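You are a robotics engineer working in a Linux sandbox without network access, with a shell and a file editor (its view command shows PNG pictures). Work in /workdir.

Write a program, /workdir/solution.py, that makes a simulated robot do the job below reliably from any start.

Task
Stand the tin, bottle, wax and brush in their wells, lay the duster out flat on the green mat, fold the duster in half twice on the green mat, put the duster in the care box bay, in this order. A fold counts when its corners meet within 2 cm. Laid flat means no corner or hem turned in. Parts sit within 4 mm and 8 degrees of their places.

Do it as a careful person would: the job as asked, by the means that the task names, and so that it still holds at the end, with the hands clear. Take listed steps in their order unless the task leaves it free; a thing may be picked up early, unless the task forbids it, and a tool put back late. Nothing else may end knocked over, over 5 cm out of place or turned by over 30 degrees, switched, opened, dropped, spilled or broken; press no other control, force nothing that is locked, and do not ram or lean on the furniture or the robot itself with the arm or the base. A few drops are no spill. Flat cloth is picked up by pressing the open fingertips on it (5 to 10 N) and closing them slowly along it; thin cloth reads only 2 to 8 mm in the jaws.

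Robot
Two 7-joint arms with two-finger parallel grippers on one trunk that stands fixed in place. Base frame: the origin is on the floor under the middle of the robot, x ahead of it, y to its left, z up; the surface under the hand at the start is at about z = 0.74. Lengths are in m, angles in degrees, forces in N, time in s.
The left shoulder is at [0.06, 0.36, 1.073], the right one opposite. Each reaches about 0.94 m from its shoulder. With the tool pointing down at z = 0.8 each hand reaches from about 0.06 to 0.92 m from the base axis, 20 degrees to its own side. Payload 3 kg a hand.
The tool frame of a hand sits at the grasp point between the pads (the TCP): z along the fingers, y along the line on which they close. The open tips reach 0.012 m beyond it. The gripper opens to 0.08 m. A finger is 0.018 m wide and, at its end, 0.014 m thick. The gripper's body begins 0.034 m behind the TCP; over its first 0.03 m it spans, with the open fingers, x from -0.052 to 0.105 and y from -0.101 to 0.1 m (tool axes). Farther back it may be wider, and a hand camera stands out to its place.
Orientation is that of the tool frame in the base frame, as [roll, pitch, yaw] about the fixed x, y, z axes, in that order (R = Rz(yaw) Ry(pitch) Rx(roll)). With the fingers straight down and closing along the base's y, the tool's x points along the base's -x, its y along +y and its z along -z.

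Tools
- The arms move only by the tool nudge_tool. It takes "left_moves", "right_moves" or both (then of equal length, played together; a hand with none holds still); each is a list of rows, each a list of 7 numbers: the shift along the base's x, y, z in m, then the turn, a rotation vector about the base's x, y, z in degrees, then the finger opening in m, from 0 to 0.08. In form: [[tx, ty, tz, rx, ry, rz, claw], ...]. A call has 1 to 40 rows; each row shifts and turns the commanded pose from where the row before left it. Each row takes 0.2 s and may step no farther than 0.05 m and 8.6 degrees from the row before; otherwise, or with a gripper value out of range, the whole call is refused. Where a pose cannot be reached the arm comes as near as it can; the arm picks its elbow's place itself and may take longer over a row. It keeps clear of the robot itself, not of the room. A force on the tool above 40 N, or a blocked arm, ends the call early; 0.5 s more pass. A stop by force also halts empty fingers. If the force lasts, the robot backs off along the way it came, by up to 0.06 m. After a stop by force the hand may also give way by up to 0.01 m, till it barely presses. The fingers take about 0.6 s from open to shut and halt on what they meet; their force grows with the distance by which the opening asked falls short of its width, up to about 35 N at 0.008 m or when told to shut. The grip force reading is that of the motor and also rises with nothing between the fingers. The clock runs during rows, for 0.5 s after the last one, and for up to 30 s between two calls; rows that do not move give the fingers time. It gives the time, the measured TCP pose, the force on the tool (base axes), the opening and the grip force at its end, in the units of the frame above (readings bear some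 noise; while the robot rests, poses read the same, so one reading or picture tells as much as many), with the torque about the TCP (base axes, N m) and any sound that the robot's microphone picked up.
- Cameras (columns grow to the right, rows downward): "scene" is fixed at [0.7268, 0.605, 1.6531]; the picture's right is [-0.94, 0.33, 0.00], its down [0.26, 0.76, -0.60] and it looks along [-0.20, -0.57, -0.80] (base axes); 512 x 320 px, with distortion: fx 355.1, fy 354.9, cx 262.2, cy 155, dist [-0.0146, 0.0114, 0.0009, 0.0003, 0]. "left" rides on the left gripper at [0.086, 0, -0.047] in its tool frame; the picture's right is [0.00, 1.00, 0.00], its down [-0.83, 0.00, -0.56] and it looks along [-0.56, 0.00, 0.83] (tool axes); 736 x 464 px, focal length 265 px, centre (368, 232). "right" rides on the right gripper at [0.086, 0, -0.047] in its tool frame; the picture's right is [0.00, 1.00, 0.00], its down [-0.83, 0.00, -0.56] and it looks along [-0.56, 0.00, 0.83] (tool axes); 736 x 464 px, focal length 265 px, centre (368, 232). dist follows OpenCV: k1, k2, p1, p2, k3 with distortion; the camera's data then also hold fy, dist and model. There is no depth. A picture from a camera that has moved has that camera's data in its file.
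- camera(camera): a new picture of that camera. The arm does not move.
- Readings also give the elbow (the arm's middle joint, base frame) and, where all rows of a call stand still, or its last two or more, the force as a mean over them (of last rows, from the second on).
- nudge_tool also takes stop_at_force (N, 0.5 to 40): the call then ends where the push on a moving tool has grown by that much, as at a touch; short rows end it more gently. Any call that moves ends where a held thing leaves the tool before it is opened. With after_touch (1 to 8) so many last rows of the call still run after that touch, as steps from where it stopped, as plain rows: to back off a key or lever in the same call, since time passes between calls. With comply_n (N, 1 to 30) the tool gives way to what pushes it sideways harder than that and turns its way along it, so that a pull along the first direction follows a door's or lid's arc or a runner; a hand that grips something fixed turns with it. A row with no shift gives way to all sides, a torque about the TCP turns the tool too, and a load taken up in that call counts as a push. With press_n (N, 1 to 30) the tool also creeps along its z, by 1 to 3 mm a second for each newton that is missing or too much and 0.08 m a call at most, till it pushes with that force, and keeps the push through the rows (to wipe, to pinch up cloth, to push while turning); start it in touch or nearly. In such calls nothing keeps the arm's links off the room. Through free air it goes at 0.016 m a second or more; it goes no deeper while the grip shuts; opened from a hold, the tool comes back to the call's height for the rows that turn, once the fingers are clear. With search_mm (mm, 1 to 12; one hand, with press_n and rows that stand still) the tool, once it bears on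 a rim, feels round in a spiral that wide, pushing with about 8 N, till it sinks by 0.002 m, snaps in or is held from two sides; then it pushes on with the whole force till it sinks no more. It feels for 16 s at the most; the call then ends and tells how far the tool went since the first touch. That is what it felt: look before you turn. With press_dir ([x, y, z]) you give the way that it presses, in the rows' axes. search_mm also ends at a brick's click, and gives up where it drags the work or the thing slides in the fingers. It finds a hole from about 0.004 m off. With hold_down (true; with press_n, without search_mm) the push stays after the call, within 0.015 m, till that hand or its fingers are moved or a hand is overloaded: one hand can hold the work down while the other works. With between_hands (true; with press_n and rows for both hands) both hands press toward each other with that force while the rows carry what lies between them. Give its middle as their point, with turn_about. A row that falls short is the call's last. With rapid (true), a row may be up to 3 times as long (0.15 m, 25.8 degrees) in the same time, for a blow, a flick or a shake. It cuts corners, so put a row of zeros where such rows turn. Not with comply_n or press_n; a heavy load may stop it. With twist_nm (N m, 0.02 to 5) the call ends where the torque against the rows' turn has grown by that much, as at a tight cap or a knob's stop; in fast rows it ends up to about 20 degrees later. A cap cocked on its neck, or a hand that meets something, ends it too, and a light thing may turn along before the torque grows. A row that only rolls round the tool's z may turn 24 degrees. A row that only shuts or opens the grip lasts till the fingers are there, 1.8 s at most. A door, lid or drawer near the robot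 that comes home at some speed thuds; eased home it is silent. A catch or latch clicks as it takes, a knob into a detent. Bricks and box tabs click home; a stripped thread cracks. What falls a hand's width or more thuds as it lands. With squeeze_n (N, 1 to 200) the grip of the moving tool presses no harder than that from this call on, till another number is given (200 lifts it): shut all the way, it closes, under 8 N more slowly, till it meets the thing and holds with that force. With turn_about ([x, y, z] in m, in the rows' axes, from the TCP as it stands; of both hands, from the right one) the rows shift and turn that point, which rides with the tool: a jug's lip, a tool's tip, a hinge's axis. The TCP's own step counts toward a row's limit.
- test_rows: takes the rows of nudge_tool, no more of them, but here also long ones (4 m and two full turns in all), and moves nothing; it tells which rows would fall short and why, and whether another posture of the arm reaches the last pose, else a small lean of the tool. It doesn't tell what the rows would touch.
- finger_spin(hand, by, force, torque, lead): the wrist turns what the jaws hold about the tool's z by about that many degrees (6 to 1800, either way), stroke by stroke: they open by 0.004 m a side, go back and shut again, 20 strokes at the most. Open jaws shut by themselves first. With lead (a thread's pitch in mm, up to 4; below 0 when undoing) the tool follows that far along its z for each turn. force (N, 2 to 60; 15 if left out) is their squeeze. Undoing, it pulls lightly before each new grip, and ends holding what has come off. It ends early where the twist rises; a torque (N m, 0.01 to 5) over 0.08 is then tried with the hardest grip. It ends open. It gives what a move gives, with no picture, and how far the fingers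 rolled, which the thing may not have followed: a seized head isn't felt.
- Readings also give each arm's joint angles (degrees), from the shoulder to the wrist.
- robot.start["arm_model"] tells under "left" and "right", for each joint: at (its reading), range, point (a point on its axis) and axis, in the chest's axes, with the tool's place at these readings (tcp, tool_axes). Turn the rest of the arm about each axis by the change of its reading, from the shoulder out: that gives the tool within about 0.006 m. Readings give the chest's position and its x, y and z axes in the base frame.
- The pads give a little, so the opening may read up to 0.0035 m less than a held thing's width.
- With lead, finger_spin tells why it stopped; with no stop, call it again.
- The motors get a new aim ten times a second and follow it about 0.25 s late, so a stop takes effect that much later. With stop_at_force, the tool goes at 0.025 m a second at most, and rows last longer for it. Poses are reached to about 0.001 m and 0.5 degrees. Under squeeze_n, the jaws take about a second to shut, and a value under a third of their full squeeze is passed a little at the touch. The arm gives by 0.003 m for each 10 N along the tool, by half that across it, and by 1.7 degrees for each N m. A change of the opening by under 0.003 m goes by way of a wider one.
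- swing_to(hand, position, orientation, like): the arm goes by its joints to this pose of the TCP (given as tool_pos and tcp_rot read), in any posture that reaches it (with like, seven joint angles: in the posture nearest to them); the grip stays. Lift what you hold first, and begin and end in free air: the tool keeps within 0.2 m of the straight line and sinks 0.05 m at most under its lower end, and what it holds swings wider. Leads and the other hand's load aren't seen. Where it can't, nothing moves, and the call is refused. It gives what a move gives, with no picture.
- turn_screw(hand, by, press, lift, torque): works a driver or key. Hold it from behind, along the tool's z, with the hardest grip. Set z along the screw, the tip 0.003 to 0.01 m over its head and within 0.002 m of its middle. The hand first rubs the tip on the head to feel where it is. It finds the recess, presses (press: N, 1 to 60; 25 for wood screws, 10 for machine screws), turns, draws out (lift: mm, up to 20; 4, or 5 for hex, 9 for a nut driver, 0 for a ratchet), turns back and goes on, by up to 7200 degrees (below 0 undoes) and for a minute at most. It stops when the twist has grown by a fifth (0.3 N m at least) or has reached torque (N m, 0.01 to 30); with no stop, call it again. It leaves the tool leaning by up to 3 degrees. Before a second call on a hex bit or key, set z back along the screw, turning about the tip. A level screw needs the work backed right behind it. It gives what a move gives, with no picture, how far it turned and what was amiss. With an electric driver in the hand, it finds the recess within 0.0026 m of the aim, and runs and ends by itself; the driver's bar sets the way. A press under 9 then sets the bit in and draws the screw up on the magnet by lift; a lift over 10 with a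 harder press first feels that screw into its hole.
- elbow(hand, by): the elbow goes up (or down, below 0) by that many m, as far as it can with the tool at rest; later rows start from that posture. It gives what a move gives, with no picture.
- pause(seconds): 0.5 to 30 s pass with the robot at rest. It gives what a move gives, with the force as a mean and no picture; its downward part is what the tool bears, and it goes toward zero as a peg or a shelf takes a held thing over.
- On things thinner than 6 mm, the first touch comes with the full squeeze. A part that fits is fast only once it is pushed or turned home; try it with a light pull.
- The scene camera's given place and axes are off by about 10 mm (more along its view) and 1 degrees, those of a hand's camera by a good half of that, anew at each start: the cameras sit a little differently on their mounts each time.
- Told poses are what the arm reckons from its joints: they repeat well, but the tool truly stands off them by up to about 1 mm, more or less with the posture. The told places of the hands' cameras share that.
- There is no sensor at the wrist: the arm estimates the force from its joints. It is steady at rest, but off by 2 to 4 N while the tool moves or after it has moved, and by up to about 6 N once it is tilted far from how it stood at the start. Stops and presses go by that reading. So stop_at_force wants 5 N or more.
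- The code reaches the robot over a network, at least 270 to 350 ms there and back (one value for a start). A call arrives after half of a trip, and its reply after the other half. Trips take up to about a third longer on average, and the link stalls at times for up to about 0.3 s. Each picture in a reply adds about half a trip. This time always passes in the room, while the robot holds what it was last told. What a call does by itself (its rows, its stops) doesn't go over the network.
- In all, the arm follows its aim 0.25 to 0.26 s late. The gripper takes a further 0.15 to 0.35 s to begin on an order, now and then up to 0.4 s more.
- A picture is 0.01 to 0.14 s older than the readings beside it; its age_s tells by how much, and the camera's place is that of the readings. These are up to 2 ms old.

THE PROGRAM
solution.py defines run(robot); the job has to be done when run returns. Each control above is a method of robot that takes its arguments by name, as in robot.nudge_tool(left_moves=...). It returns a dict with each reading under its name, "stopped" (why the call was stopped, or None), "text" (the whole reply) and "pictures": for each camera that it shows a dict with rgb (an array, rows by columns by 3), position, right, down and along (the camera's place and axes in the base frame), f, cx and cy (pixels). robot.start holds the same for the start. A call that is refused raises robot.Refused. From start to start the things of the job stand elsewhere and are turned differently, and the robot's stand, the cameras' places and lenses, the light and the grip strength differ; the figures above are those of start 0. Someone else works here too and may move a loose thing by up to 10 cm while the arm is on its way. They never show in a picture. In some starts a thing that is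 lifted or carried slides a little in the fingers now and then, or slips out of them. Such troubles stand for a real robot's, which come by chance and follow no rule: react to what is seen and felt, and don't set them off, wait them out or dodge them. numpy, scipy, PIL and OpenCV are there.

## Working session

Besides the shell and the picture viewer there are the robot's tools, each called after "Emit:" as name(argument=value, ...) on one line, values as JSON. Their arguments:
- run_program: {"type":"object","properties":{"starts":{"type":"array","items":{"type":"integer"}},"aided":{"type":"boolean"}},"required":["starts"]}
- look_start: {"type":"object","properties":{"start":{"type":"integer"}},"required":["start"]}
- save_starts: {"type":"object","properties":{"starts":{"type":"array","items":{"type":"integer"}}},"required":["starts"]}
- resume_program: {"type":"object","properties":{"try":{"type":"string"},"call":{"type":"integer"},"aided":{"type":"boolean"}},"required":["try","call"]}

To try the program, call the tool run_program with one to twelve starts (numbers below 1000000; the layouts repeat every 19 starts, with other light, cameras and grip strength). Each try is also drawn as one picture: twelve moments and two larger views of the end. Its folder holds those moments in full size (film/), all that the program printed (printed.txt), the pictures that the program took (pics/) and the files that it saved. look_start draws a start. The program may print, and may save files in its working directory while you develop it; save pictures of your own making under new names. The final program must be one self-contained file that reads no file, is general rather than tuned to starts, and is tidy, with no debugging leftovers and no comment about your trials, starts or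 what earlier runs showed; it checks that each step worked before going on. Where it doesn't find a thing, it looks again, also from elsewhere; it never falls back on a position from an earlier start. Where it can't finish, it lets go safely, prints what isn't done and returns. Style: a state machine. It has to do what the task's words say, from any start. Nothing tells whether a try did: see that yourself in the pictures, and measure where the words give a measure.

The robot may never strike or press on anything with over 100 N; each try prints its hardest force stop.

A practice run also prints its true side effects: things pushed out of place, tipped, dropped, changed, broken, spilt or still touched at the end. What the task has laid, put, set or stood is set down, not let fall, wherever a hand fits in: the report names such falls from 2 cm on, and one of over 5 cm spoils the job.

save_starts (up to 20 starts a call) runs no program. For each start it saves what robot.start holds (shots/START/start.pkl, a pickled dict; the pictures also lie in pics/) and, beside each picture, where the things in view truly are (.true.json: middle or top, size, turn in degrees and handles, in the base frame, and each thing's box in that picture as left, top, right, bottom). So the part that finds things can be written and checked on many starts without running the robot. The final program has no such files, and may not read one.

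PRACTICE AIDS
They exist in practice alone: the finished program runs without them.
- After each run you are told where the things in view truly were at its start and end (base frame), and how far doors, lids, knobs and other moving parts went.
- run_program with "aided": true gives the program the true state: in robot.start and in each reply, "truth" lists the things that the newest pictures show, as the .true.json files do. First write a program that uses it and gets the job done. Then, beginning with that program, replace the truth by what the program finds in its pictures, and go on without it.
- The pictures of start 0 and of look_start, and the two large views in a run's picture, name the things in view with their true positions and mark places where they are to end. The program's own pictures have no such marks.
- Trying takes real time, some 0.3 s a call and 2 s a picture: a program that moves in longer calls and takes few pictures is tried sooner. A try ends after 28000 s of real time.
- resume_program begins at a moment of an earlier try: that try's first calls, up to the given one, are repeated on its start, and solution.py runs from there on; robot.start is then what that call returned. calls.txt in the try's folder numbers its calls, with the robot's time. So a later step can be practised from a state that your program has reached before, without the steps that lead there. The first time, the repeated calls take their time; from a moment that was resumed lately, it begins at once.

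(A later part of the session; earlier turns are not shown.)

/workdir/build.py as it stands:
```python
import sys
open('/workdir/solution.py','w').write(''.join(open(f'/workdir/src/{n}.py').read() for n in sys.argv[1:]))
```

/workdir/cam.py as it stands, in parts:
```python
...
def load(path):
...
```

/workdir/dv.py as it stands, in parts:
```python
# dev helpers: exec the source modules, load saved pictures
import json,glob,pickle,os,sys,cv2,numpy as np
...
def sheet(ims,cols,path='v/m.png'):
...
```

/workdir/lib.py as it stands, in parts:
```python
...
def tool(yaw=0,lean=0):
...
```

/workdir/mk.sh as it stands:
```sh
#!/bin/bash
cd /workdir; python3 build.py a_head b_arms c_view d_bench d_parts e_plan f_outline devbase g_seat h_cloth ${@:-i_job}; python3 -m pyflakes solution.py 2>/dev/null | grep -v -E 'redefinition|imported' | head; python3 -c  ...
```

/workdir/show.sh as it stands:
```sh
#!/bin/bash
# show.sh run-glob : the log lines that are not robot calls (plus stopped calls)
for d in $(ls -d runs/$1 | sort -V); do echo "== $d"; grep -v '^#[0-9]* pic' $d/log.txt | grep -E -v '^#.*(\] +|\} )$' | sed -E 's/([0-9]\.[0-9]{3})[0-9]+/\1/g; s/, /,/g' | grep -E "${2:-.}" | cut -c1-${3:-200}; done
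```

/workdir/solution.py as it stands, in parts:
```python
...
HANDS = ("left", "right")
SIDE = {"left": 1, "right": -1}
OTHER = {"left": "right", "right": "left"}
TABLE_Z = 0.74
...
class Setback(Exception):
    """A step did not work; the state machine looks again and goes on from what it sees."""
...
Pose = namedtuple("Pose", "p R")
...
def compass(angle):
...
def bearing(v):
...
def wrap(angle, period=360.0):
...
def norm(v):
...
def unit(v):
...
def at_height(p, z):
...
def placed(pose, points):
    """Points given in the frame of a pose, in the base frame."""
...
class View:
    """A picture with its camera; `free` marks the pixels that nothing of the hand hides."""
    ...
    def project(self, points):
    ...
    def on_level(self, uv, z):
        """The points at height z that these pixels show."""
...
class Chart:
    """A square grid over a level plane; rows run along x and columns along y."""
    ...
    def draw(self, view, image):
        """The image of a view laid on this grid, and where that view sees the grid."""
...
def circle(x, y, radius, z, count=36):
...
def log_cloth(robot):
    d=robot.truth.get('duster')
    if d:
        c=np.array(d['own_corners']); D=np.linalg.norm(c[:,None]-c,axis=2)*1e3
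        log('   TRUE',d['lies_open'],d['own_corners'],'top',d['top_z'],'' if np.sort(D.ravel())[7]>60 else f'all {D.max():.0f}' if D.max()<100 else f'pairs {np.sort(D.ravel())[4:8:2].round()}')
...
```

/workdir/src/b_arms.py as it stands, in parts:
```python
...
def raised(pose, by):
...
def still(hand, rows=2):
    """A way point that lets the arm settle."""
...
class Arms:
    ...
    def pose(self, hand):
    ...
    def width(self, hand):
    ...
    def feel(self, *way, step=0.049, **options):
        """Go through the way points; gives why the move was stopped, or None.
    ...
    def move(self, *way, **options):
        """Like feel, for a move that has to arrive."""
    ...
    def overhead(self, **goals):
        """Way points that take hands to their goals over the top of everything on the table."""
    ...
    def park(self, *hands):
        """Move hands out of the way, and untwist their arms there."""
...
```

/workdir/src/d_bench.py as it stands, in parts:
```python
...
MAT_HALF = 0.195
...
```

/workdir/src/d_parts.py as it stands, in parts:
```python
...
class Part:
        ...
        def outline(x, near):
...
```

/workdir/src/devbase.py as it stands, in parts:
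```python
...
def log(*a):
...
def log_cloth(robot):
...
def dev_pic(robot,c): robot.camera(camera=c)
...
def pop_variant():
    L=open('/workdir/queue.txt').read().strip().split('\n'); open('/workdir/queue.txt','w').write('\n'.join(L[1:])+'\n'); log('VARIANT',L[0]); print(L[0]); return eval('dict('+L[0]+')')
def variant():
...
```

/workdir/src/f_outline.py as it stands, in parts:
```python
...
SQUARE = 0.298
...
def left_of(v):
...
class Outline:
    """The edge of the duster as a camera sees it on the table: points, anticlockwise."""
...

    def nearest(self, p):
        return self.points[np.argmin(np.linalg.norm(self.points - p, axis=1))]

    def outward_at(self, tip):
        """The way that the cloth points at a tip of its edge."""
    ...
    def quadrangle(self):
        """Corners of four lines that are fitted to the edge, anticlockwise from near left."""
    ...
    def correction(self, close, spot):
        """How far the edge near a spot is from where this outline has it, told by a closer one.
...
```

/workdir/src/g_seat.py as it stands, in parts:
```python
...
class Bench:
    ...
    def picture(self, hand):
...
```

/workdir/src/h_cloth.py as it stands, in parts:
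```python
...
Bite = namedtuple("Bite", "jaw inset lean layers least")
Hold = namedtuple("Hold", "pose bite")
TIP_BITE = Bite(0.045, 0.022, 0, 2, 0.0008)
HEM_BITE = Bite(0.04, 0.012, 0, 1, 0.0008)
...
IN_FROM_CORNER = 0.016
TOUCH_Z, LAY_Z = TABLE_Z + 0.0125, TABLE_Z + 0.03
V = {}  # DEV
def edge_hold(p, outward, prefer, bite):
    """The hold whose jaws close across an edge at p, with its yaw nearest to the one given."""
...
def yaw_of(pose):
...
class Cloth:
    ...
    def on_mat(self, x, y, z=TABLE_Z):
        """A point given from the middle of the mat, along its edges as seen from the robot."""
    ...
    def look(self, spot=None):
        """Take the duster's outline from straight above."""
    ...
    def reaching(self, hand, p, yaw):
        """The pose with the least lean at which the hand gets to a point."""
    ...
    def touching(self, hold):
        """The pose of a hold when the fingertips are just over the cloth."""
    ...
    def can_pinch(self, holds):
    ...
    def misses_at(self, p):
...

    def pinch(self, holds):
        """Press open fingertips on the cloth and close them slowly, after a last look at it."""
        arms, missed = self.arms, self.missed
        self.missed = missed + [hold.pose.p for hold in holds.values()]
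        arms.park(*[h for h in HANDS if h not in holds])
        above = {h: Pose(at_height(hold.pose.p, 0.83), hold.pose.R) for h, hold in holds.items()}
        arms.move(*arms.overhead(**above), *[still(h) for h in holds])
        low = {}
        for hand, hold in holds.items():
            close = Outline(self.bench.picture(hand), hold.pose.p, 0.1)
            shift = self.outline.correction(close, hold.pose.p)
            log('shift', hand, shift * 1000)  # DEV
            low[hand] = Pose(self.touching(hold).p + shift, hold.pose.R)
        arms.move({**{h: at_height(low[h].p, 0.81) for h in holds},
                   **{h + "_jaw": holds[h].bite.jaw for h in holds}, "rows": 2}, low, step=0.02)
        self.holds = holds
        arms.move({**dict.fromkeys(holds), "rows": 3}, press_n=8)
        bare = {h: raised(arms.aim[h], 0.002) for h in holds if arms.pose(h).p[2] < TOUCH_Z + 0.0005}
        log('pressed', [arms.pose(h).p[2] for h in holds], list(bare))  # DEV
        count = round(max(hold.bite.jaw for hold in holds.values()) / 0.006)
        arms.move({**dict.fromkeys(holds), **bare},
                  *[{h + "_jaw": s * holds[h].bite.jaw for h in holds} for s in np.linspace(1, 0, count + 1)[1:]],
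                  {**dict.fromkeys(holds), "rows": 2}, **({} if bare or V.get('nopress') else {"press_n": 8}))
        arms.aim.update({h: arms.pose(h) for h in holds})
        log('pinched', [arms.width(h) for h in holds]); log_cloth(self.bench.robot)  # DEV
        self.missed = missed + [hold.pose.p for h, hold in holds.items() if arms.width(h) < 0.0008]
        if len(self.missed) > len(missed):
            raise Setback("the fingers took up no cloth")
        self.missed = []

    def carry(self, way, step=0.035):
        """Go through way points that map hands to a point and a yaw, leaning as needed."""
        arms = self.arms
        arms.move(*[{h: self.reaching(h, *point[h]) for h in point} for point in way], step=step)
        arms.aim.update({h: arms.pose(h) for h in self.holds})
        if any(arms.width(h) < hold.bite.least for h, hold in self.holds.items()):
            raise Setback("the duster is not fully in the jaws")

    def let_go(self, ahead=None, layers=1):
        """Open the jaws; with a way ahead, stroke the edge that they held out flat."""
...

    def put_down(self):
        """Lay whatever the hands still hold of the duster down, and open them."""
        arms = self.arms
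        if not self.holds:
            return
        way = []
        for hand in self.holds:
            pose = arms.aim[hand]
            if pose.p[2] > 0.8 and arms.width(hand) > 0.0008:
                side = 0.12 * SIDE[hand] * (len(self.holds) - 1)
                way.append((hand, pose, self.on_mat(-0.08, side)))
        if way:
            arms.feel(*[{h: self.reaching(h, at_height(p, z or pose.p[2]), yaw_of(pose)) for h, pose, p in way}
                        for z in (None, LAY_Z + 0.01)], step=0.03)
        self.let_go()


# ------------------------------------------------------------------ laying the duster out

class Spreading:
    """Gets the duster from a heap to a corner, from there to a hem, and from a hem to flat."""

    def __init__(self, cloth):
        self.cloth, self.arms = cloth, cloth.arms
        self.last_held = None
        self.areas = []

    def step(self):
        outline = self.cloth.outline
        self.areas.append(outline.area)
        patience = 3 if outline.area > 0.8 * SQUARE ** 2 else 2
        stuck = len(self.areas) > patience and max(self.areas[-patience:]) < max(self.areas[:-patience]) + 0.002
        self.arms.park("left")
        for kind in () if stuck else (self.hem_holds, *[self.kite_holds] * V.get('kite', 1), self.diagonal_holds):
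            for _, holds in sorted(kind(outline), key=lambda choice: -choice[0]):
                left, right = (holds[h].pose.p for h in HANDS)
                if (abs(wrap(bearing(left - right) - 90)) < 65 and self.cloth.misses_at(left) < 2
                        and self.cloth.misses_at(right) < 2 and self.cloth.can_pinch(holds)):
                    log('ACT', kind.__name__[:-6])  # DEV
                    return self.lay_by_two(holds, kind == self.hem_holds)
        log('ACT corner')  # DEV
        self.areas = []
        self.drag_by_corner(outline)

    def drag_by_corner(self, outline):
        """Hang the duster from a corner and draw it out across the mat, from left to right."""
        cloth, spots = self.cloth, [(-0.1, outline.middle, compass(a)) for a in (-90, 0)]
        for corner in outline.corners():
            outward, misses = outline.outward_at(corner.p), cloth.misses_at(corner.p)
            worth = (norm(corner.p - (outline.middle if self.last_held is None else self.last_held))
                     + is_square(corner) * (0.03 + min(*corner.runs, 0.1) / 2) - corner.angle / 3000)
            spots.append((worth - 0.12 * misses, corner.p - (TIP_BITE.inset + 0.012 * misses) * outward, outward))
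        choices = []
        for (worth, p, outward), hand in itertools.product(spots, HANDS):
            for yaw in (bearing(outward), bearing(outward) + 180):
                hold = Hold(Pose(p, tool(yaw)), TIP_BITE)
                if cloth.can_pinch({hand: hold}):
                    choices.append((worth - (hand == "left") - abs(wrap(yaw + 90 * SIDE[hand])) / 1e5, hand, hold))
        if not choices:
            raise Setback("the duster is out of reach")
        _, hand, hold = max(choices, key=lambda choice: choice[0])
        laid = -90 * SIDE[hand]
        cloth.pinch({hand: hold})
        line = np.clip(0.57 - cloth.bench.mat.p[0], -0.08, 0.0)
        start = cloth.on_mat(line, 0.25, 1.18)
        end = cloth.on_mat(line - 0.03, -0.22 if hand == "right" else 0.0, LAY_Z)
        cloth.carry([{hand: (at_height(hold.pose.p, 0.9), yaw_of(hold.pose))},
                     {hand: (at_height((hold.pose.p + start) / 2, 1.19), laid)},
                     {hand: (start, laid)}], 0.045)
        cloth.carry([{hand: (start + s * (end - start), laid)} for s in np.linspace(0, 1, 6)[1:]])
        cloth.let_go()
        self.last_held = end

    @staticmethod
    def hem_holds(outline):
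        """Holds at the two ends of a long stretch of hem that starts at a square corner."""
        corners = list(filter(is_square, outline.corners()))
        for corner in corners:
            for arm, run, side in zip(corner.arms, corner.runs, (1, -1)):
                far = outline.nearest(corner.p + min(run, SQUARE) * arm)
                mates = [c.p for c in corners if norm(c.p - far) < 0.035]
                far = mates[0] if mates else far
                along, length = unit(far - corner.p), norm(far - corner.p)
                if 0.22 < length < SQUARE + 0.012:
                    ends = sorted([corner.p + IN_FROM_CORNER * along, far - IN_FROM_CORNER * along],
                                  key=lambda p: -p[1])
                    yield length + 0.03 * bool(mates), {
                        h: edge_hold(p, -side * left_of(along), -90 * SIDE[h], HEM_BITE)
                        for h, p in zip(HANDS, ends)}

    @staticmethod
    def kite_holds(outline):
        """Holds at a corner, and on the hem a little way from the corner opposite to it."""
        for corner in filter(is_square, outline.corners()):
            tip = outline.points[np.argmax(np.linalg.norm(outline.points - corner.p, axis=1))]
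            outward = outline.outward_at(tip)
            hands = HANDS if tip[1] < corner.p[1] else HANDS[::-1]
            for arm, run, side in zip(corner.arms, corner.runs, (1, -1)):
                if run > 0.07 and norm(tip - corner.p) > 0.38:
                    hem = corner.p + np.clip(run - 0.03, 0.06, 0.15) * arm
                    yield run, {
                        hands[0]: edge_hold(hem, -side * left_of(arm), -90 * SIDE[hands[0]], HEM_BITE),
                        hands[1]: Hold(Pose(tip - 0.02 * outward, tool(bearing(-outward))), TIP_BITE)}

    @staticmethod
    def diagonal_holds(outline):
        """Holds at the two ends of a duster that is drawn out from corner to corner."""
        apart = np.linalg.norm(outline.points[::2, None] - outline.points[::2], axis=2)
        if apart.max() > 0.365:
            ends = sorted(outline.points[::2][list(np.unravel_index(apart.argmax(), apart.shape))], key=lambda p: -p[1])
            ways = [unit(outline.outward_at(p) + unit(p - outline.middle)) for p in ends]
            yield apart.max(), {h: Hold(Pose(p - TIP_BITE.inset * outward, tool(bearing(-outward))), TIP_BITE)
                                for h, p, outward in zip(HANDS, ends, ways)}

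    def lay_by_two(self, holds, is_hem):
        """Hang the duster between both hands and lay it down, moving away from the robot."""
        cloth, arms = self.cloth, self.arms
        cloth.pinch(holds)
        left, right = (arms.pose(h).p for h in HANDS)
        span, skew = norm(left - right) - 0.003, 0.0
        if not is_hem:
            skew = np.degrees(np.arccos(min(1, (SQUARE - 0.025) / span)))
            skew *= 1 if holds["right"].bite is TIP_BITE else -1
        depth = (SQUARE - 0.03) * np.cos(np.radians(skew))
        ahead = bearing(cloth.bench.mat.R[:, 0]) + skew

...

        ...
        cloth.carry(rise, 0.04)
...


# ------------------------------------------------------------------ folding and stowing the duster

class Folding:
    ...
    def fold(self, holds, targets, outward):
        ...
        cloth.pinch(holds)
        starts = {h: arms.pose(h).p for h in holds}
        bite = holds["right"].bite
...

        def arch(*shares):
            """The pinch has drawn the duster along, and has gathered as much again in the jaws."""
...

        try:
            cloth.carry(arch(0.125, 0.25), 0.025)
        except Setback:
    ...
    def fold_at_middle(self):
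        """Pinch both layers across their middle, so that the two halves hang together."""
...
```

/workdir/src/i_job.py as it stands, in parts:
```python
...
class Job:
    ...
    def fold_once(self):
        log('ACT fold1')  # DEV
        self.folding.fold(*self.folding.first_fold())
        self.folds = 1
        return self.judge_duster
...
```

View /workdir/v/m.png

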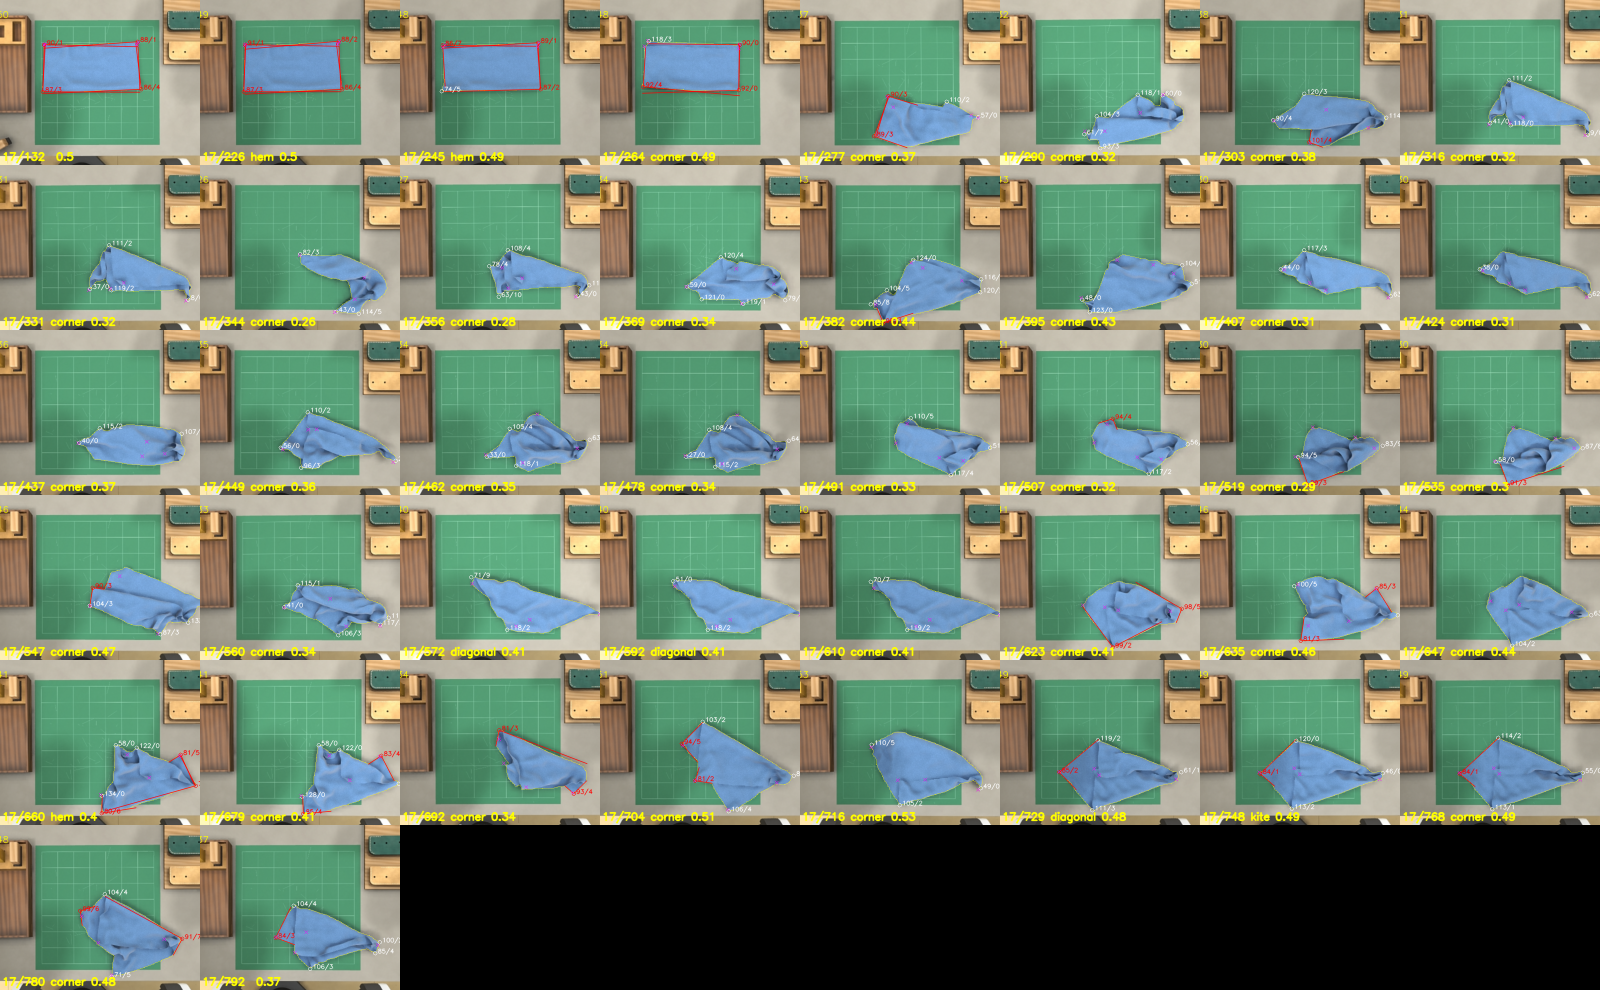

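```bash
cd /workdir; ls shots | sort -n | tr '\n' ' '; cat dv.py | head -40; ls shots/0 shots/0/pics 2>/dev/null; cat > heaps.py <<'E'
from dv import *
import json,pickle
import solution as S
ims=[]
for s in range(19):
    d=[x for x in (s,s+19,s+38) if os.path.exists(f'shots/{x}/start.pkl')][0]
    st=pickle.load(open(f'shots/{d}/start.pkl','rb'))
    tr=json.load(open(glob.glob(f'shots/{d}/pics/*scene.true.json')[0]))
    tr=tr if isinstance(tr,list) else tr.get('things',tr)
    du=[t for t in tr if t['name']=='duster'][0]
    v=S.View(st['pictures']['right'],0.08)
    ch=S.Chart(S.at_height(du['centre'],0.745),0.16,0.001)
    im=ch.draw(v,v.image)[0]; im=np.clip(im*150/np.median(im[...,1]),0,255).astype(np.uint8)[::-1,::-1].copy()
    for k,c in enumerate(du['own_corners']):
        g=v.on_level(v.project(np.array(c)),0.745); u=(g-ch.low)/ch.cell; p=(int(320-u[1]),int(320-u[0]))
        cv2.circle(im,p,4,(255,0,0),1); cv2.putText(im,f'{k+1}:{(c[2]-0.74)*1000:.0f}',(p[0]+4,p[1]),0,0.4,(255,255,0),1)
    cv2.putText(im,str(d),(4,16),0,0.6,(255,255,255),2); ims.append(im)
sheet(ims,5)
E
python3 heaps.py
```

```text
0 1 2 3 4 5 6 7 8 9 10 11 12 13 14 15 16 17 18 # dev helpers: exec the source modules, load saved pictures
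import json,glob,pickle,os,sys,cv2,numpy as np
def use(*names,g=None):
    g=g if g is not None else sys._getframe(1).f_globals
    for n in names: exec(compile(open(f'/workdir/src/{n}.py').read(),f'/workdir/src/{n}.py','exec'),g)
def pic(path):
    c=json.load(open(path[:-4]+'.json')); c['rgb']=cv2.imread(path)[:,:,::-1].copy(); return c
def files(d): return [x for x in sorted(glob.glob(d+'/pics/*.png')) if 'scene' not in x]
def sheet(ims,cols,path='v/m.png'):
    ims=list(ims); h=max(i.shape[0] for i in ims); w=max(i.shape[1] for i in ims)
    ims=[cv2.copyMakeBorder(i,0,h-i.shape[0],0,w-i.shape[1],0) for i in ims]
    while len(ims)%cols: ims.append(np.zeros_like(ims[0]))
    cv2.imwrite(path,np.vstack([np.hstack(ims[i:i+cols]) for i in range(0,len(ims),cols)])[:,:,::-1])
def load_run(d,g):
    """calibrated views of a run: dict file number -> (view, following log lines)"""
    import re
    fs=files(d); jaw={'left':0.08,'right':0.08}; info={}; cur=None
    for l in open(d+'/log.txt'):
        m=re.match(r'#\d+ t=\S+ r=\S+ (\w+) .* w (\S+) q',l)
        if m: jaw[m[1]]=float(m[2]); cur=None
        m=re.search(r'pic .*?(\d+_(\w+)\.png)',l)
        if m and m[2]!='scene': cur=m[1]; info[cur]=[jaw[m[2]],'']
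        elif cur: info[cur][1]+=l
    cache=d+'/cal.pkl'
    S={h:[g['View'](pic(f),0.08) for f in fs if h in os.path.basename(f)][:3] for h in ('left','right')} if not os.path.exists(cache) else None
    if S:
        al=S['left']+S['right']; mat,box,E,q=g['calibrate'](S,g['find_mat'](al)[1],g['find_box'](al)[1])
        pickle.dump((tuple(mat),tuple(box),E,{h:S[h][2].cast for h in S}),open(cache,'wb'))
    mat,box,E,C=pickle.load(open(cache,'rb'))
    def view(name):
        h=name[4:-4] if name[3]=='_' else name[5:-4]
        return g['View'](pic(d+'/pics/'+name),info[name][0],E[h],C[h])
    return g['Pose'](*mat),g['Pose'](*box),info,view
shots/0:
pics
start.pkl

shots/0/pics:
000_left.json
000_left.png
000_left.true.json
000_right.json
000_right.png
000_right.true.json
000_scene.json
000_scene.png
000_scene.true.json
```

View /workdir/v/m.png

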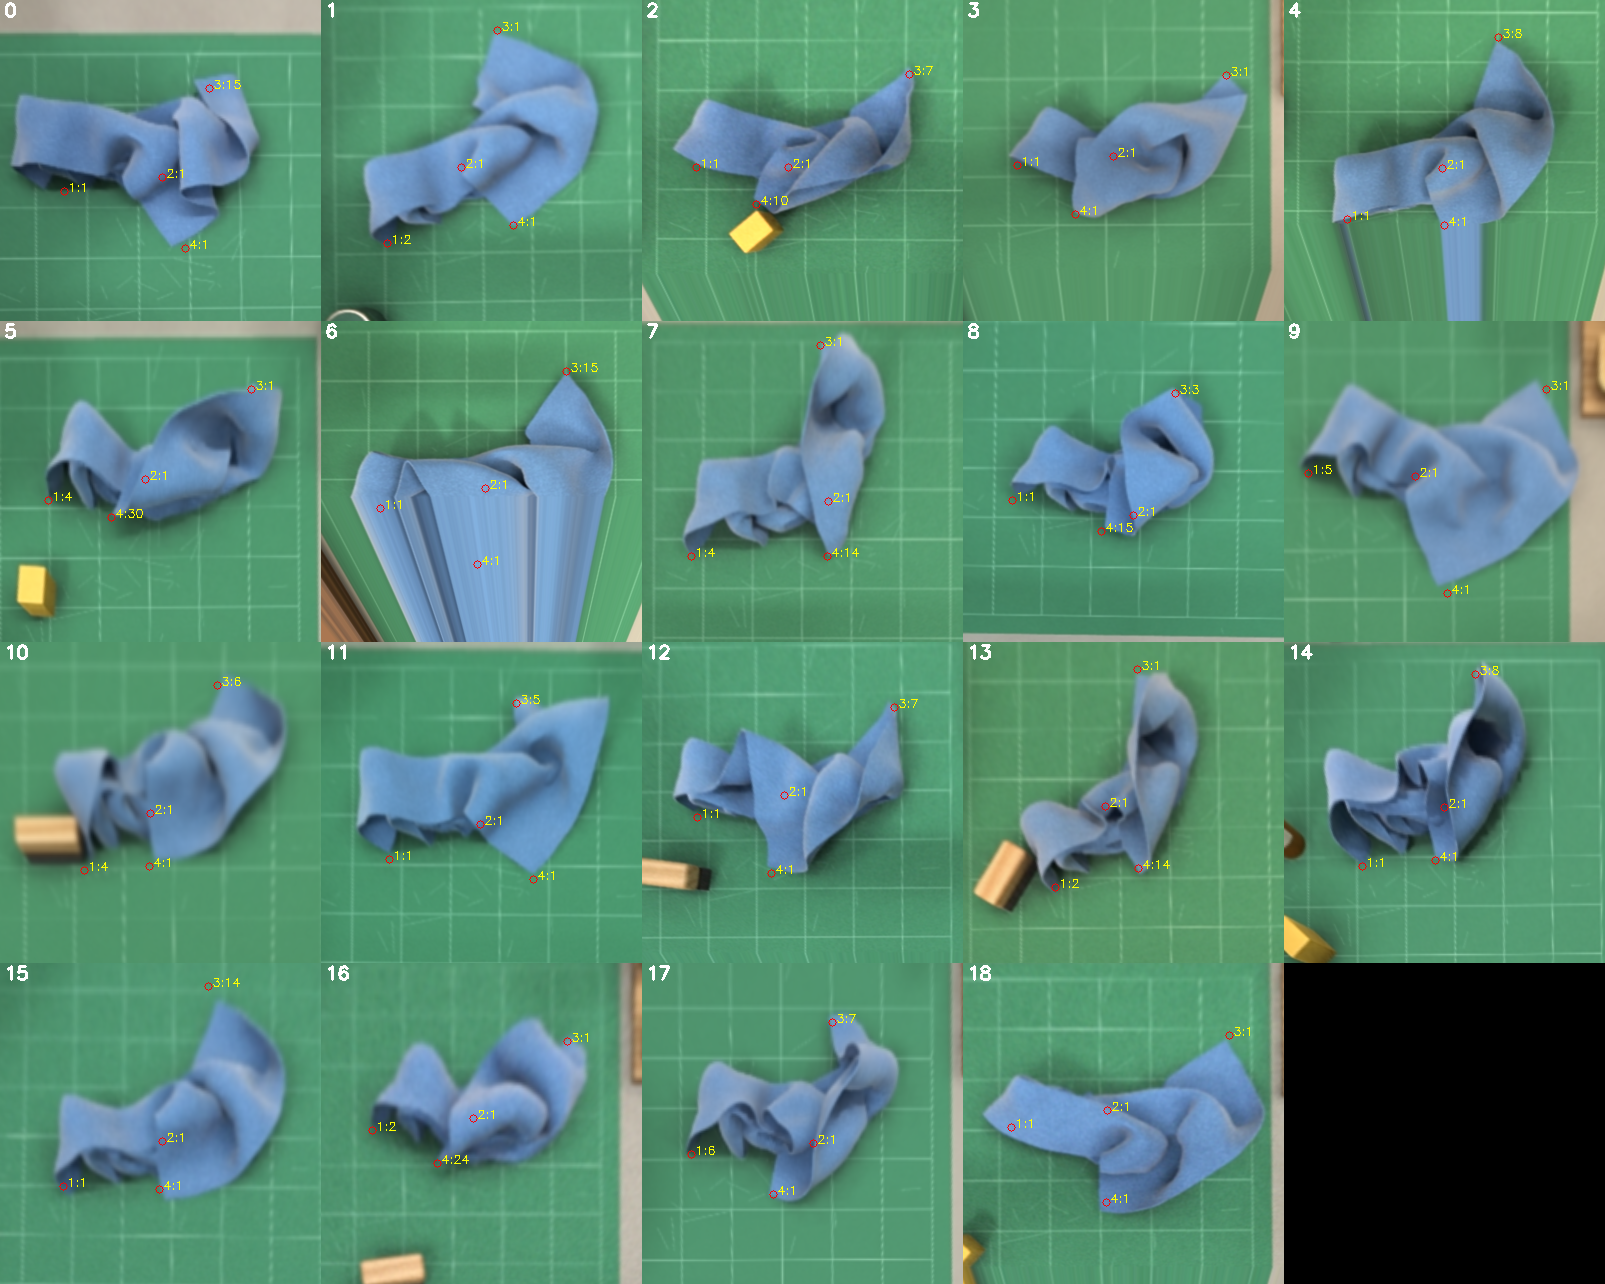

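```bash
cd /workdir; sed -i "s/return eval('dict('+L\[0\]+')')/return {**dict(skip=1,setbacks=1,layings=0),**eval('dict('+L[0]+')')}/" src/devbase.py; grep -n 'def pop_variant' -A1 src/devbase.py | cut -c1-300
cat > src/x1.py <<'E'
def T(msg):
    dev_pic(robot,'right'); log('STEP',msg); log_cloth(robot)
def pat(p,n,rows):
    P=C.reaching('right',at_height(p,0.80),0)
    A.move(*A.overhead(right=P),{'right_jaw':0.0})
    A.move({'right':at_height(p,0.762)},step=0.02)
    A.move({'right':None,'rows':rows},press_n=n,press_dir=[0,0,-1]); log('z',A.pose('right').p[2])
    A.move({'right':at_height(p,0.83)},step=0.02); T(f'after pat {n} {rows} at {p}')
C.look()
q=C.outline.quadrangle(); fl=q[3]
pat(fl+[-0.012,-0.016,0],8,10)
pat(fl+[-0.03,-0.02,0],20,25)
C.look(); F.fold_at_middle(); C.look()
nl,nr,fr,fl=C.outline.quadrangle()
for p in (fr+[-0.02,0.015,0],nr+[0.015,0.015,0],nl+[0.015,-0.02,0],fl+[-0.02,-0.02,0]): pat(p,8,6)
C.look()
E
./mk.sh; echo "run='020_start17',exp='x1.py'" > queue.txt
```

```text
45:def pop_variant():
46-    L=open('/workdir/queue.txt').read().strip().split('\n'); open('/workdir/queue.txt','w').write('\n'.join(L[1:])+'\n'); log('VARIANT',L[0]); print(L[0]); return {**dict(skip=1,setbacks=1,layings=0),**eval('dict('+L[0]+')')}
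```

Emit:
resume_program(try="020_start17", call=100, aided=true)

```text
start 17: the program ran to its end; ended at 302 s after 11 calls; force stops 0; side effects: none; picture: runs/023_start17/film.png
truly, at the start (base frame, m): dubbin tin middle [0.528, 0.32, 0.754], turned 103.0 degrees; oil bottle middle [0.617, 0.354, 0.779], turned 83.0 degrees; wax block middle [0.529, 0.245, 0.757], turned 122.0 degrees; horsehair brush middle [0.485, 0.165, 0.757], turned -151.0 degrees; duster middle [0.687, -0.172, 0.762], its own corners [[0.655, -0.062, 0.746], [0.669, -0.184, 0.741], [0.786, -0.202, 0.747], [0.617, -0.143, 0.741]], 19% lying open; green mat top [0.678, -0.13, 0.74], turned -90.0 degrees; care box bay top [0.691, 0.195, 0.746], turned -90.0 degrees; wooden care box middle [0.728, 0.195, 0.753], turned -90.0 degrees; order box lid flap middle [0.698, 0.537, 0.741], turned to 0.0 degrees (shut 90.0, open 0.0); order box right lid wing middle [0.589, 0.638, 0.741], turned to 0.0 degrees (shut 90.0, open 0.0)
truly, at the end (base frame, m): dubbin tin middle [0.528, 0.32, 0.754], turned 103.0 degrees; oil bottle middle [0.617, 0.354, 0.779], turned 83.0 degrees; wax block middle [0.529, 0.245, 0.757], turned 122.0 degrees; horsehair brush middle [0.485, 0.165, 0.757], turned -151.0 degrees; duster middle [0.725, -0.111, 0.743], its own corners [[0.789, 0.033, 0.755], [0.792, 0.031, 0.753], [0.802, -0.258, 0.746], [0.793, -0.254, 0.747]], 50% lying open; care box bay top [0.691, 0.195, 0.746], turned -90.0 degrees; wooden care box middle [0.728, 0.195, 0.753], turned -90.0 degrees; order box right lid wing middle [0.589, 0.638, 0.741], turned to 0.0 degrees (shut 90.0, open 0.0); order box right back ear middle [0.58, 0.75, 0.741], turned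 to 0.0 degrees (shut 90.0, open 0.0); order box lid flap middle [0.698, 0.537, 0.741], turned to 0.0 degrees (shut 90.0, open 0.0); order box lid middle [0.698, 0.641, 0.741], turned to 0.0 degrees (shut 90.0, open 0.0); ring tab middle [0.963, -0.367, 0.759], turned -90.0 degrees; order box right side middle [0.58, 0.861, 0.741], turned to 0.0 degrees (shut 90.0, open 0.0); order box back wall middle [0.698, 0.749, 0.741], turned to -0.0 degrees (shut 90.0, open 0.0)
truly, parts that move: order box lid flap turns from 90 (shut) to 0 (open) degrees: 0 at the start, 0 to 0 on the way, 0 at the end; order box right lid wing turns from 90 (shut) to 0 (open) degrees: 0 at the start, 0 to 0 on the way, 0 at the end; order box right back ear turns from 90 (shut) to 0 (open) degrees: 0 at the start, 0 to 0 on the way, 0 at the end; order box lid turns from 90 (shut) to 0 (open) degrees: 0 at the start, 0 to 0 on the way, 0 at the end; order box right side turns from 90 (shut) to 0 (open) degrees: 0 at the start, 0 to 0 on the way, 0 at the end; order box back wall turns from 90 (shut) to 0 (open) degrees: -0 at the start, -0 to -0 on the way, -0 at the end
run='020_start17',exp='x1.py'
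Setback: the right arm fell short
```

```bash
cd /workdir; ./show.sh '023_*' 'STEP|SETB|TRUE|^z|hang|laid' 130 | uniq | head -50; python3 mm.py 0.5 4 023=0:
```

```text
== runs/023_start17
   TRUE 0.5 [[0.788,0.03,0.756],[0.791,0.028,0.754],[0.803,-0.258,0.746],[0.794,-0.254,0.747]] top 0.757 pairs [ 4. 10.]
z 0.755
STEP after pat 8 10 at [0.780 0.019 0.743     ]
   TRUE 0.5 [[0.789,0.031,0.756],[0.792,0.03,0.753],[0.803,-0.258,0.746],[0.794,-0.254,0.747]] top 0.756 pairs [ 4. 10.]
z 0.754
SETBACK the right arm fell short
```

View /workdir/v/m.png

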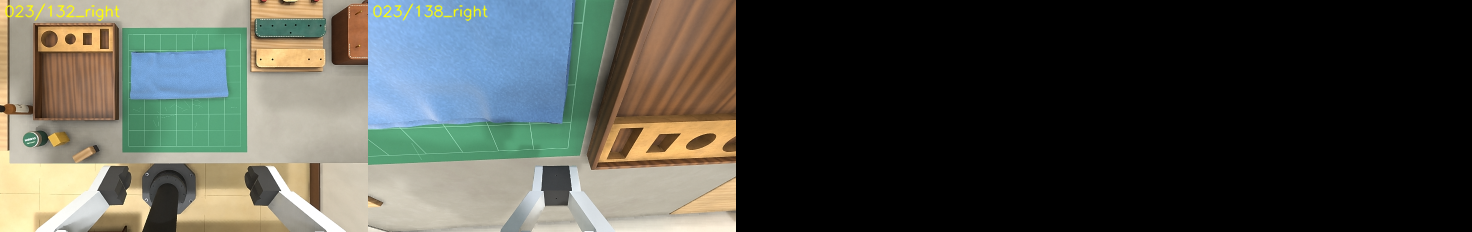

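```bash
cd /workdir
python3 - <<'E'
p='src/h_cloth.py'; s=open(p).read()
a=s.index("    def pinch(self, holds):"); b=s.index("    def carry(self, way")
s=s[:a]+'''    def pinch(self, holds):
        """Press open fingertips on the cloth and close them slowly, after a last look at it.

        Fingers that straddle a narrow tip stay just clear of the bare mat instead.
        """
        arms = self.arms
        self.missed += [hold.pose.p for hold in holds.values()]
        arms.park(*[h for h in HANDS if h not in holds])
        above = {h: Pose(at_height(hold.pose.p, 0.84), hold.pose.R) for h, hold in holds.items()}
        arms.move(*arms.overhead(**above), *[still(h) for h in holds])
        low, pressing = {}, []
        for hand, hold in holds.items():
            close = Outline(self.bench.picture(hand), hold.pose.p, 0.1)
            shift = self.outline.correction(close, hold.pose.p)
            low[hand] = Pose(self.touching(hold).p + shift, hold.pose.R)
            tips = placed(hold.pose, [(0, s * (hold.bite.jaw / 2 + 0.005), 0) for s in (1, -1)])
            log('shift', hand, shift * 1000, [round(self.outline.depth(p) * 1000) for p in tips])  # DEV
            if max(map(self.outline.depth, tips)) > 0.008:
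                pressing.append(hand)
        arms.move({**{h: at_height(low[h].p, 0.82) for h in holds},
                   **{h + "_jaw": holds[h].bite.jaw for h in holds}, "rows": 2}, low, step=0.02)
        self.holds = holds
        straddling = [h for h in holds if h not in pressing]
        for hands, settle, options in ((straddling, -0.0015, {}), (pressing, 0, {"press_n": 8})):
            if hands:
                count = round(max(holds[h].bite.jaw for h in hands) / 0.006)
                arms.move({**{h: raised(arms.aim[h], settle) for h in hands}, "rows": 3},
                          *[{h + "_jaw": s * holds[h].bite.jaw for h in hands} for s in np.linspace(1, 0, count + 1)[1:]],
                          {**dict.fromkeys(hands), "rows": 2}, **options)
        log('pinched', [arms.width(h) for h in holds], pressing); log_cloth(self.bench.robot)  # DEV
        arms.feel({h: raised(arms.aim[h], 0.03) for h in holds}, *[still(h) for h in holds], step=0.01)
        log('lifted', [arms.width(h) for h in holds])  # DEV
        self.missed[-len(holds):] = [hold.pose.p for h, hold in holds.items() if arms.width(h) < 0.0008]
        if min(map(arms.width, holds)) < 0.0008:
            raise Setback("the fingers took up no cloth")

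'''+s[b:]
a=s.index("    def put_down(self):"); b=s.index("# ------------------------------------------------------------------ laying the duster out")
s=s[:a]+'''    def put_down(self):
        """Lay whatever the hands still hold of the duster down, and open them."""
        arms = self.arms
        if not self.holds:
            return
        holding = [h for h in self.holds if arms.width(h) > 0.0008]
        if len(holding) == 1 and arms.aim[holding[0]].p[2] > 0.87:
            self.holds = {holding[0]: self.holds[holding[0]]}
            arms.park(OTHER[holding[0]])
            return self.draw_out()
        if holding:
            arms.feel({h: at_height(arms.aim[h].p, LAY_Z + 0.005) for h in holding}, step=0.02)
        self.let_go()

    def draw_out(self):
        """Hang the duster from the one hand that holds it, and draw it out across the mat."""
        (hand,) = self.holds
        now, yaw = self.arms.aim[hand], -90 * SIDE[hand]
        line = np.clip(0.57 - self.bench.mat.p[0], -0.08, 0.0)
        start = self.on_mat(line, 0.2, 1.16)
        end = self.on_mat(line - 0.03, -0.22 if hand == "right" else 0.0, LAY_Z)
        self.carry([{hand: (at_height(now.p, max(0.9, now.p[2])), yaw_of(now))},
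                    {hand: (at_height((now.p + start) / 2, 1.17), yaw)}, {hand: (start, yaw)}], 0.045)
        self.carry([{hand: (start + s * (end - start), yaw)} for s in np.linspace(0, 1, 6)[1:]])
        self.let_go()


'''+s[b:]
a=s.index("class Spreading:"); b=s.index("# ------------------------------------------------------------------ folding and stowing")
s=s[:a]+'''class Spreading:
    """Opens the duster by hanging it between both hands, at last by the two ends of one hem."""

    def __init__(self, cloth):
        self.cloth, self.arms = cloth, cloth.arms
        self.last_held = []

    def step(self):
        cloth, outline = self.cloth, self.cloth.outline
        self.arms.park("left")
        for kind in (self.hem_holds, self.tip_holds)[:2 * (self.last_held != [] or not V.get('drag1'))]:
            for _, holds in sorted(kind(outline), key=lambda choice: -choice[0]):
                left, right = (holds[h].pose.p for h in HANDS)
                if (abs(wrap(bearing(left - right) - 90)) < 70 and cloth.misses_at(left) < 3
                        and cloth.misses_at(right) < 3 and cloth.can_pinch(holds)):
                    log('ACT', kind.__name__[:-6], *[h.pose.p[:2] for h in holds.values()])  # DEV
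                    return self.lay_by_two(holds, kind == self.hem_holds)
        spots = [(norm(p - outline.middle) - 0.1 * cloth.misses_at(p), p) for p in outline.tips()]
        for hand, (_, p) in itertools.product(("right", "left"), sorted(spots, key=lambda spot: -spot[0])):
            for flip in (1, -1):
                hold = self.tip_hold(p, outline.outward_at(p), flip)
                if cloth.can_pinch({hand: hold}):
                    log('ACT drag', hold.pose.p[:2])  # DEV
                    cloth.pinch({hand: hold})
                    cloth.draw_out()
                    cloth.missed, self.last_held = [], [self.arms.aim[hand].p]
                    return
        raise Setback("the duster is out of reach")

    def tip_hold(self, p, outward, flip=1):
        """The hold whose jaws close across a tip of the duster; deeper where one has failed."""
        inset = TIP_BITE.inset + 0.012 * self.cloth.misses_at(p - TIP_BITE.inset * outward)
        return Hold(Pose(p - inset * outward, tool(bearing(-flip * outward))), TIP_BITE)

    def hem_hold(self, hand, p, outward):
        """The hold whose jaws close across a hem; deeper where one has failed."""
        more = 0.008 * self.cloth.misses_at(p)
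        return edge_hold(p, outward, -90 * SIDE[hand], HEM_BITE._replace(jaw=HEM_BITE.jaw + more, inset=HEM_BITE.inset + more))

    def hem_holds(self, outline):
        """Holds at the two ends of a long stretch of hem that starts at a square corner."""
        corners = list(filter(is_square, outline.corners()))
        for corner in corners:
            for arm, run, side in zip(corner.arms, corner.runs, (1, -1)):
                far = outline.nearest(corner.p + min(run, SQUARE) * arm)
                mates = [c.p for c in corners if norm(c.p - far) < 0.035]
                far = mates[0] if mates else far
                along, length = unit(far - corner.p), norm(far - corner.p)
                if 0.22 < length < SQUARE + 0.012 and not self.is_last_fold(corner.p, far, outline):
                    ends = [corner.p + IN_FROM_CORNER * along, far - IN_FROM_CORNER * along]
                    while outline.depth(ends[1] + 0.036 * side * left_of(along)) < 0.003 and norm(ends[1] - ends[0]) > 0.2:
                        ends[1] = ends[1] - 0.005 * along
                    yield length + 0.03 * bool(mates), {
                        h: self.hem_hold(h, p, -side * left_of(along)) for h, p in zip(HANDS, sorted(ends, key=lambda p: -p[1]))}

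    def is_last_fold(self, a, b, outline):
        """Whether two points are the ends of the line that the duster last hung from, doubled."""
        return outline.area < 0.8 * SQUARE ** 2 and len(self.last_held) == 2 and all(
            min(norm((p - held)[:2]) for held in self.last_held) < 0.06 for p in (a, b))

    def tip_holds(self, outline):
        """Holds at two tips of the edge, the farther apart and the more like corners the better."""
        corners = list(filter(is_square, outline.corners()))
        for ends in itertools.combinations(outline.tips(), 2):
            ends = sorted(ends, key=lambda p: -p[1])
            along, worth, holds = unit(ends[0] - ends[1]), min(norm(ends[0] - ends[1]), V.get('cap', 0.3)), {}
            if worth < 0.19 or self.is_last_fold(*ends, outline):
                continue
            for hand, p in zip(HANDS, ends):
                holds[hand] = self.tip_hold(p, unit(outline.outward_at(p) + SIDE[hand] * along))
                worth -= 0.03 * self.cloth.misses_at(p)
                for corner in corners:
                    if norm(corner.p - p) < 0.015 and outline.area > 0.33 * SQUARE ** 2:
                        k = int(np.argmin([SIDE[hand] * arm @ along for arm in corner.arms]))
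                        arm = corner.arms[k]
                        holds[hand] = self.hem_hold(hand, corner.p + IN_FROM_CORNER * arm, (2 * k - 1) * left_of(arm))
                        worth += 0.03
            yield worth, holds

    def pull_taut(self, heading):
        """Draw the hands apart until the duster between them pulls."""
        arms, across = self.arms, compass(heading + 90)
        room = 0.4 - norm(arms.aim["left"].p - arms.aim["right"].p)
        arms.feel({h: arms.aim[h].p + SIDE[h] * room / 2 * across for h in HANDS}, step=V.get('pull', 0.0015), stop_at_force=6)
        log('taut', norm(arms.pose("left").p - arms.pose("right").p), arms.reading['stopped'], arms.reading['left_ft_force'], arms.reading['right_ft_force'])  # DEV
        return norm(arms.pose("left").p - arms.pose("right").p) - 0.006

    def lay_by_two(self, holds, is_hem):
        """Hang the duster between both hands and lay it down, moving away from the robot."""
        cloth, arms = self.cloth, self.arms
        cloth.pinch(holds)
        cloth.missed = []
        left, right = (arms.pose(h).p for h in HANDS)
        span, ahead = norm(left - right) - 0.003, bearing(cloth.bench.mat.R[:, 0])

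        def pair(middle, z, heading):
            return {h: (at_height(middle + SIDE[h] * span / 2 * compass(heading + 90), z),
                        heading - 90 * SIDE[h]) for h in HANDS}

        near = np.clip(0.42 - cloth.bench.mat.p[0], 0.022 - MAT_HALF, 0.06 - MAT_HALF)
        depth = SQUARE - 0.03
        start, top = cloth.on_mat(near - 0.06, 0.0), TABLE_Z + depth + 0.035
        middle, heading = (left + right) / 2, bearing(left - right) - 90
        rise = [{h: (p, yaw_of(holds[h].pose)) for h, (p, _) in pair(middle, 0.84, heading).items()}]
        rise += [pair(middle + s * (start - middle), min(top + 0.02, 0.87 + 0.45 * s), heading + s * (ahead - heading))
                 for s in np.linspace(0, 1, 6)[1:]]
        cloth.carry(rise, 0.04)
        if not is_hem:
            span = self.pull_taut(ahead)
            depth *= min(1, (SQUARE - 0.025) / span)
            cloth.carry([pair(start, top, ahead)])
            if V.get('shake'): arms.feel(*[{h: arms.aim[h].p + d for h in HANDS} for d in [np.array([0.07, 0, 0.05]), np.zeros(3)] * 3], still('left', 5), step=0.15, rapid=True)  # DEV
        dev_pic(cloth.bench.robot, 'scene'); log('hanging', span); log_cloth(cloth.bench.robot)  # DEV
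        end, top = cloth.on_mat(near + depth, min(0.0, 0.15 - span / 2)), TABLE_Z + depth + 0.035
        cloth.carry([pair(start + s * (end - start), top + s * (LAY_Z - top), ahead)
                     for s in np.linspace(0, 1, 8)], 0.03)
        self.last_held = [arms.aim[h].p for h in HANDS]
        cloth.let_go(compass(ahead) if is_hem else None)


'''+s[b:]
s=s.replace("TIP_BITE = Bite(0.045, 0.022, 0, 2, 0.0008)","TIP_BITE = Bite(0.045, 0.022, 0, 2, 0.0008)")
s=s.replace('''        starts = {h: arms.pose(h).p for h in holds}''','''        starts = {h: arms.pose(h).p for h in holds}''')
s=s.replace("cloth.carry(arch(0.125, 0.25), 0.025)","cloth.carry(arch(0.15, 0.25), 0.025)")
open(p,'w').write(s)
p='src/f_outline.py'; s=open(p).read()
s=s.replace('''    def nearest(self, p):''','''    def tips(self):
        """The points of the edge that stand out farthest in some direction."""
        hull = cv2.approxPolyDP(cv2.convexHull(np.float32(self.points[:, :2])), 0.008, True)[:, 0]
        return [self.nearest(at_height(p, self.middle[2])) for p in hull]

    def depth(self, p):
        """How far inside the edge a point lies."""
        return cv2.pointPolygonTest(np.float32(self.points[:, :2] * 1000), tuple(1000 * p[:2]), True) / 1000

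    def nearest(self, p):''')
open(p,'w').write(s)
p='src/i_job.py'; s=open(p).read()
s=s.replace('''        log('ACT fold1')  # DEV
''','''        log('ACT fold1')  # DEV
        if V.get('nofold'): return None  # DEV
''')
open(p,'w').write(s)
E
./mk.sh; cat tops.py
cat > variants.txt <<'E'
{'all':dict(skip=1,layings=4,setbacks=4,nofold=1),
 3:dict(), 7:dict(), 8:dict(shake=1), 9:dict(), 11:dict(shake=1), 15:dict(drag1=1), 17:dict(drag1=1), 1:dict(), 18:dict(drag1=1), 4:dict()}
E
```

```text
# tops.py run-glob cols scale : the top views of the duster with outlines and true corners
from t_out import *
import re
def shots(d):
    out={}
    with open(d+'/shots.pkl','rb') as f:
        while True:
            try: s=pickle.load(f); out[os.path.basename(s['file'])]=s
            except EOFError: return out
def views(d,tag='outline'):
    E,C,mat,box=pickle.load(open(d+'/cal.dev','rb')); S=shots(d); L=open(d+'/log.txt').read().split('\n')
    for i,l in enumerate(L):
        m=re.search(r'pic (\d+_(left|right)\.png)',l)
        if m and re.match(tag,L[i+1]):
            act=next((x for x in L[i+2:i+5] if x.startswith('ACT')),'')
            yield m[1],View(pic(d+'/pics/'+m[1]),S[m[1]]['jaw'],E[m[2]],C[m[2]]),S[m[1]]['truth'].get('duster'),act,Pose(*mat)
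if __name__=='__main__':
    ims=[]; cols=int(sys.argv[2]); sc=float(sys.argv[3]); sel=sys.argv[4] if len(sys.argv)>4 else ':'
    for d in sorted(glob.glob('runs/'+sys.argv[1]),key=lambda s:int(s.split('start')[-1])):
        row=[]
        for name,v,t,act,mat in eval('list(views(d))['+sel+']'):
            try: im=draw(v,Outline(v,mat.p-[0.1,0,0]))
            except Setback: im=v.image.astype(np.uint8)
            for c in (t['own_corners'] if t else []): cv2.drawMarker(im,tuple(np.round(v.project(np.array(c))).astype(int)),(255,0,255),1,6)
            im=im[15:345,175:575].copy(); cv2.putText(im,f"{d.split('start')[-1]}/{name[:3]} {act[4:]} {t['lies_open'] if t else ''}",(4,320),0,0.7,(255,255,0),2,cv2.LINE_AA)
            row.append(cv2.resize(im,None,fx=sc,fy=sc,interpolation=cv2.INTER_AREA))
        ims+=row
    sheet(ims,cols); print(len(ims))
```

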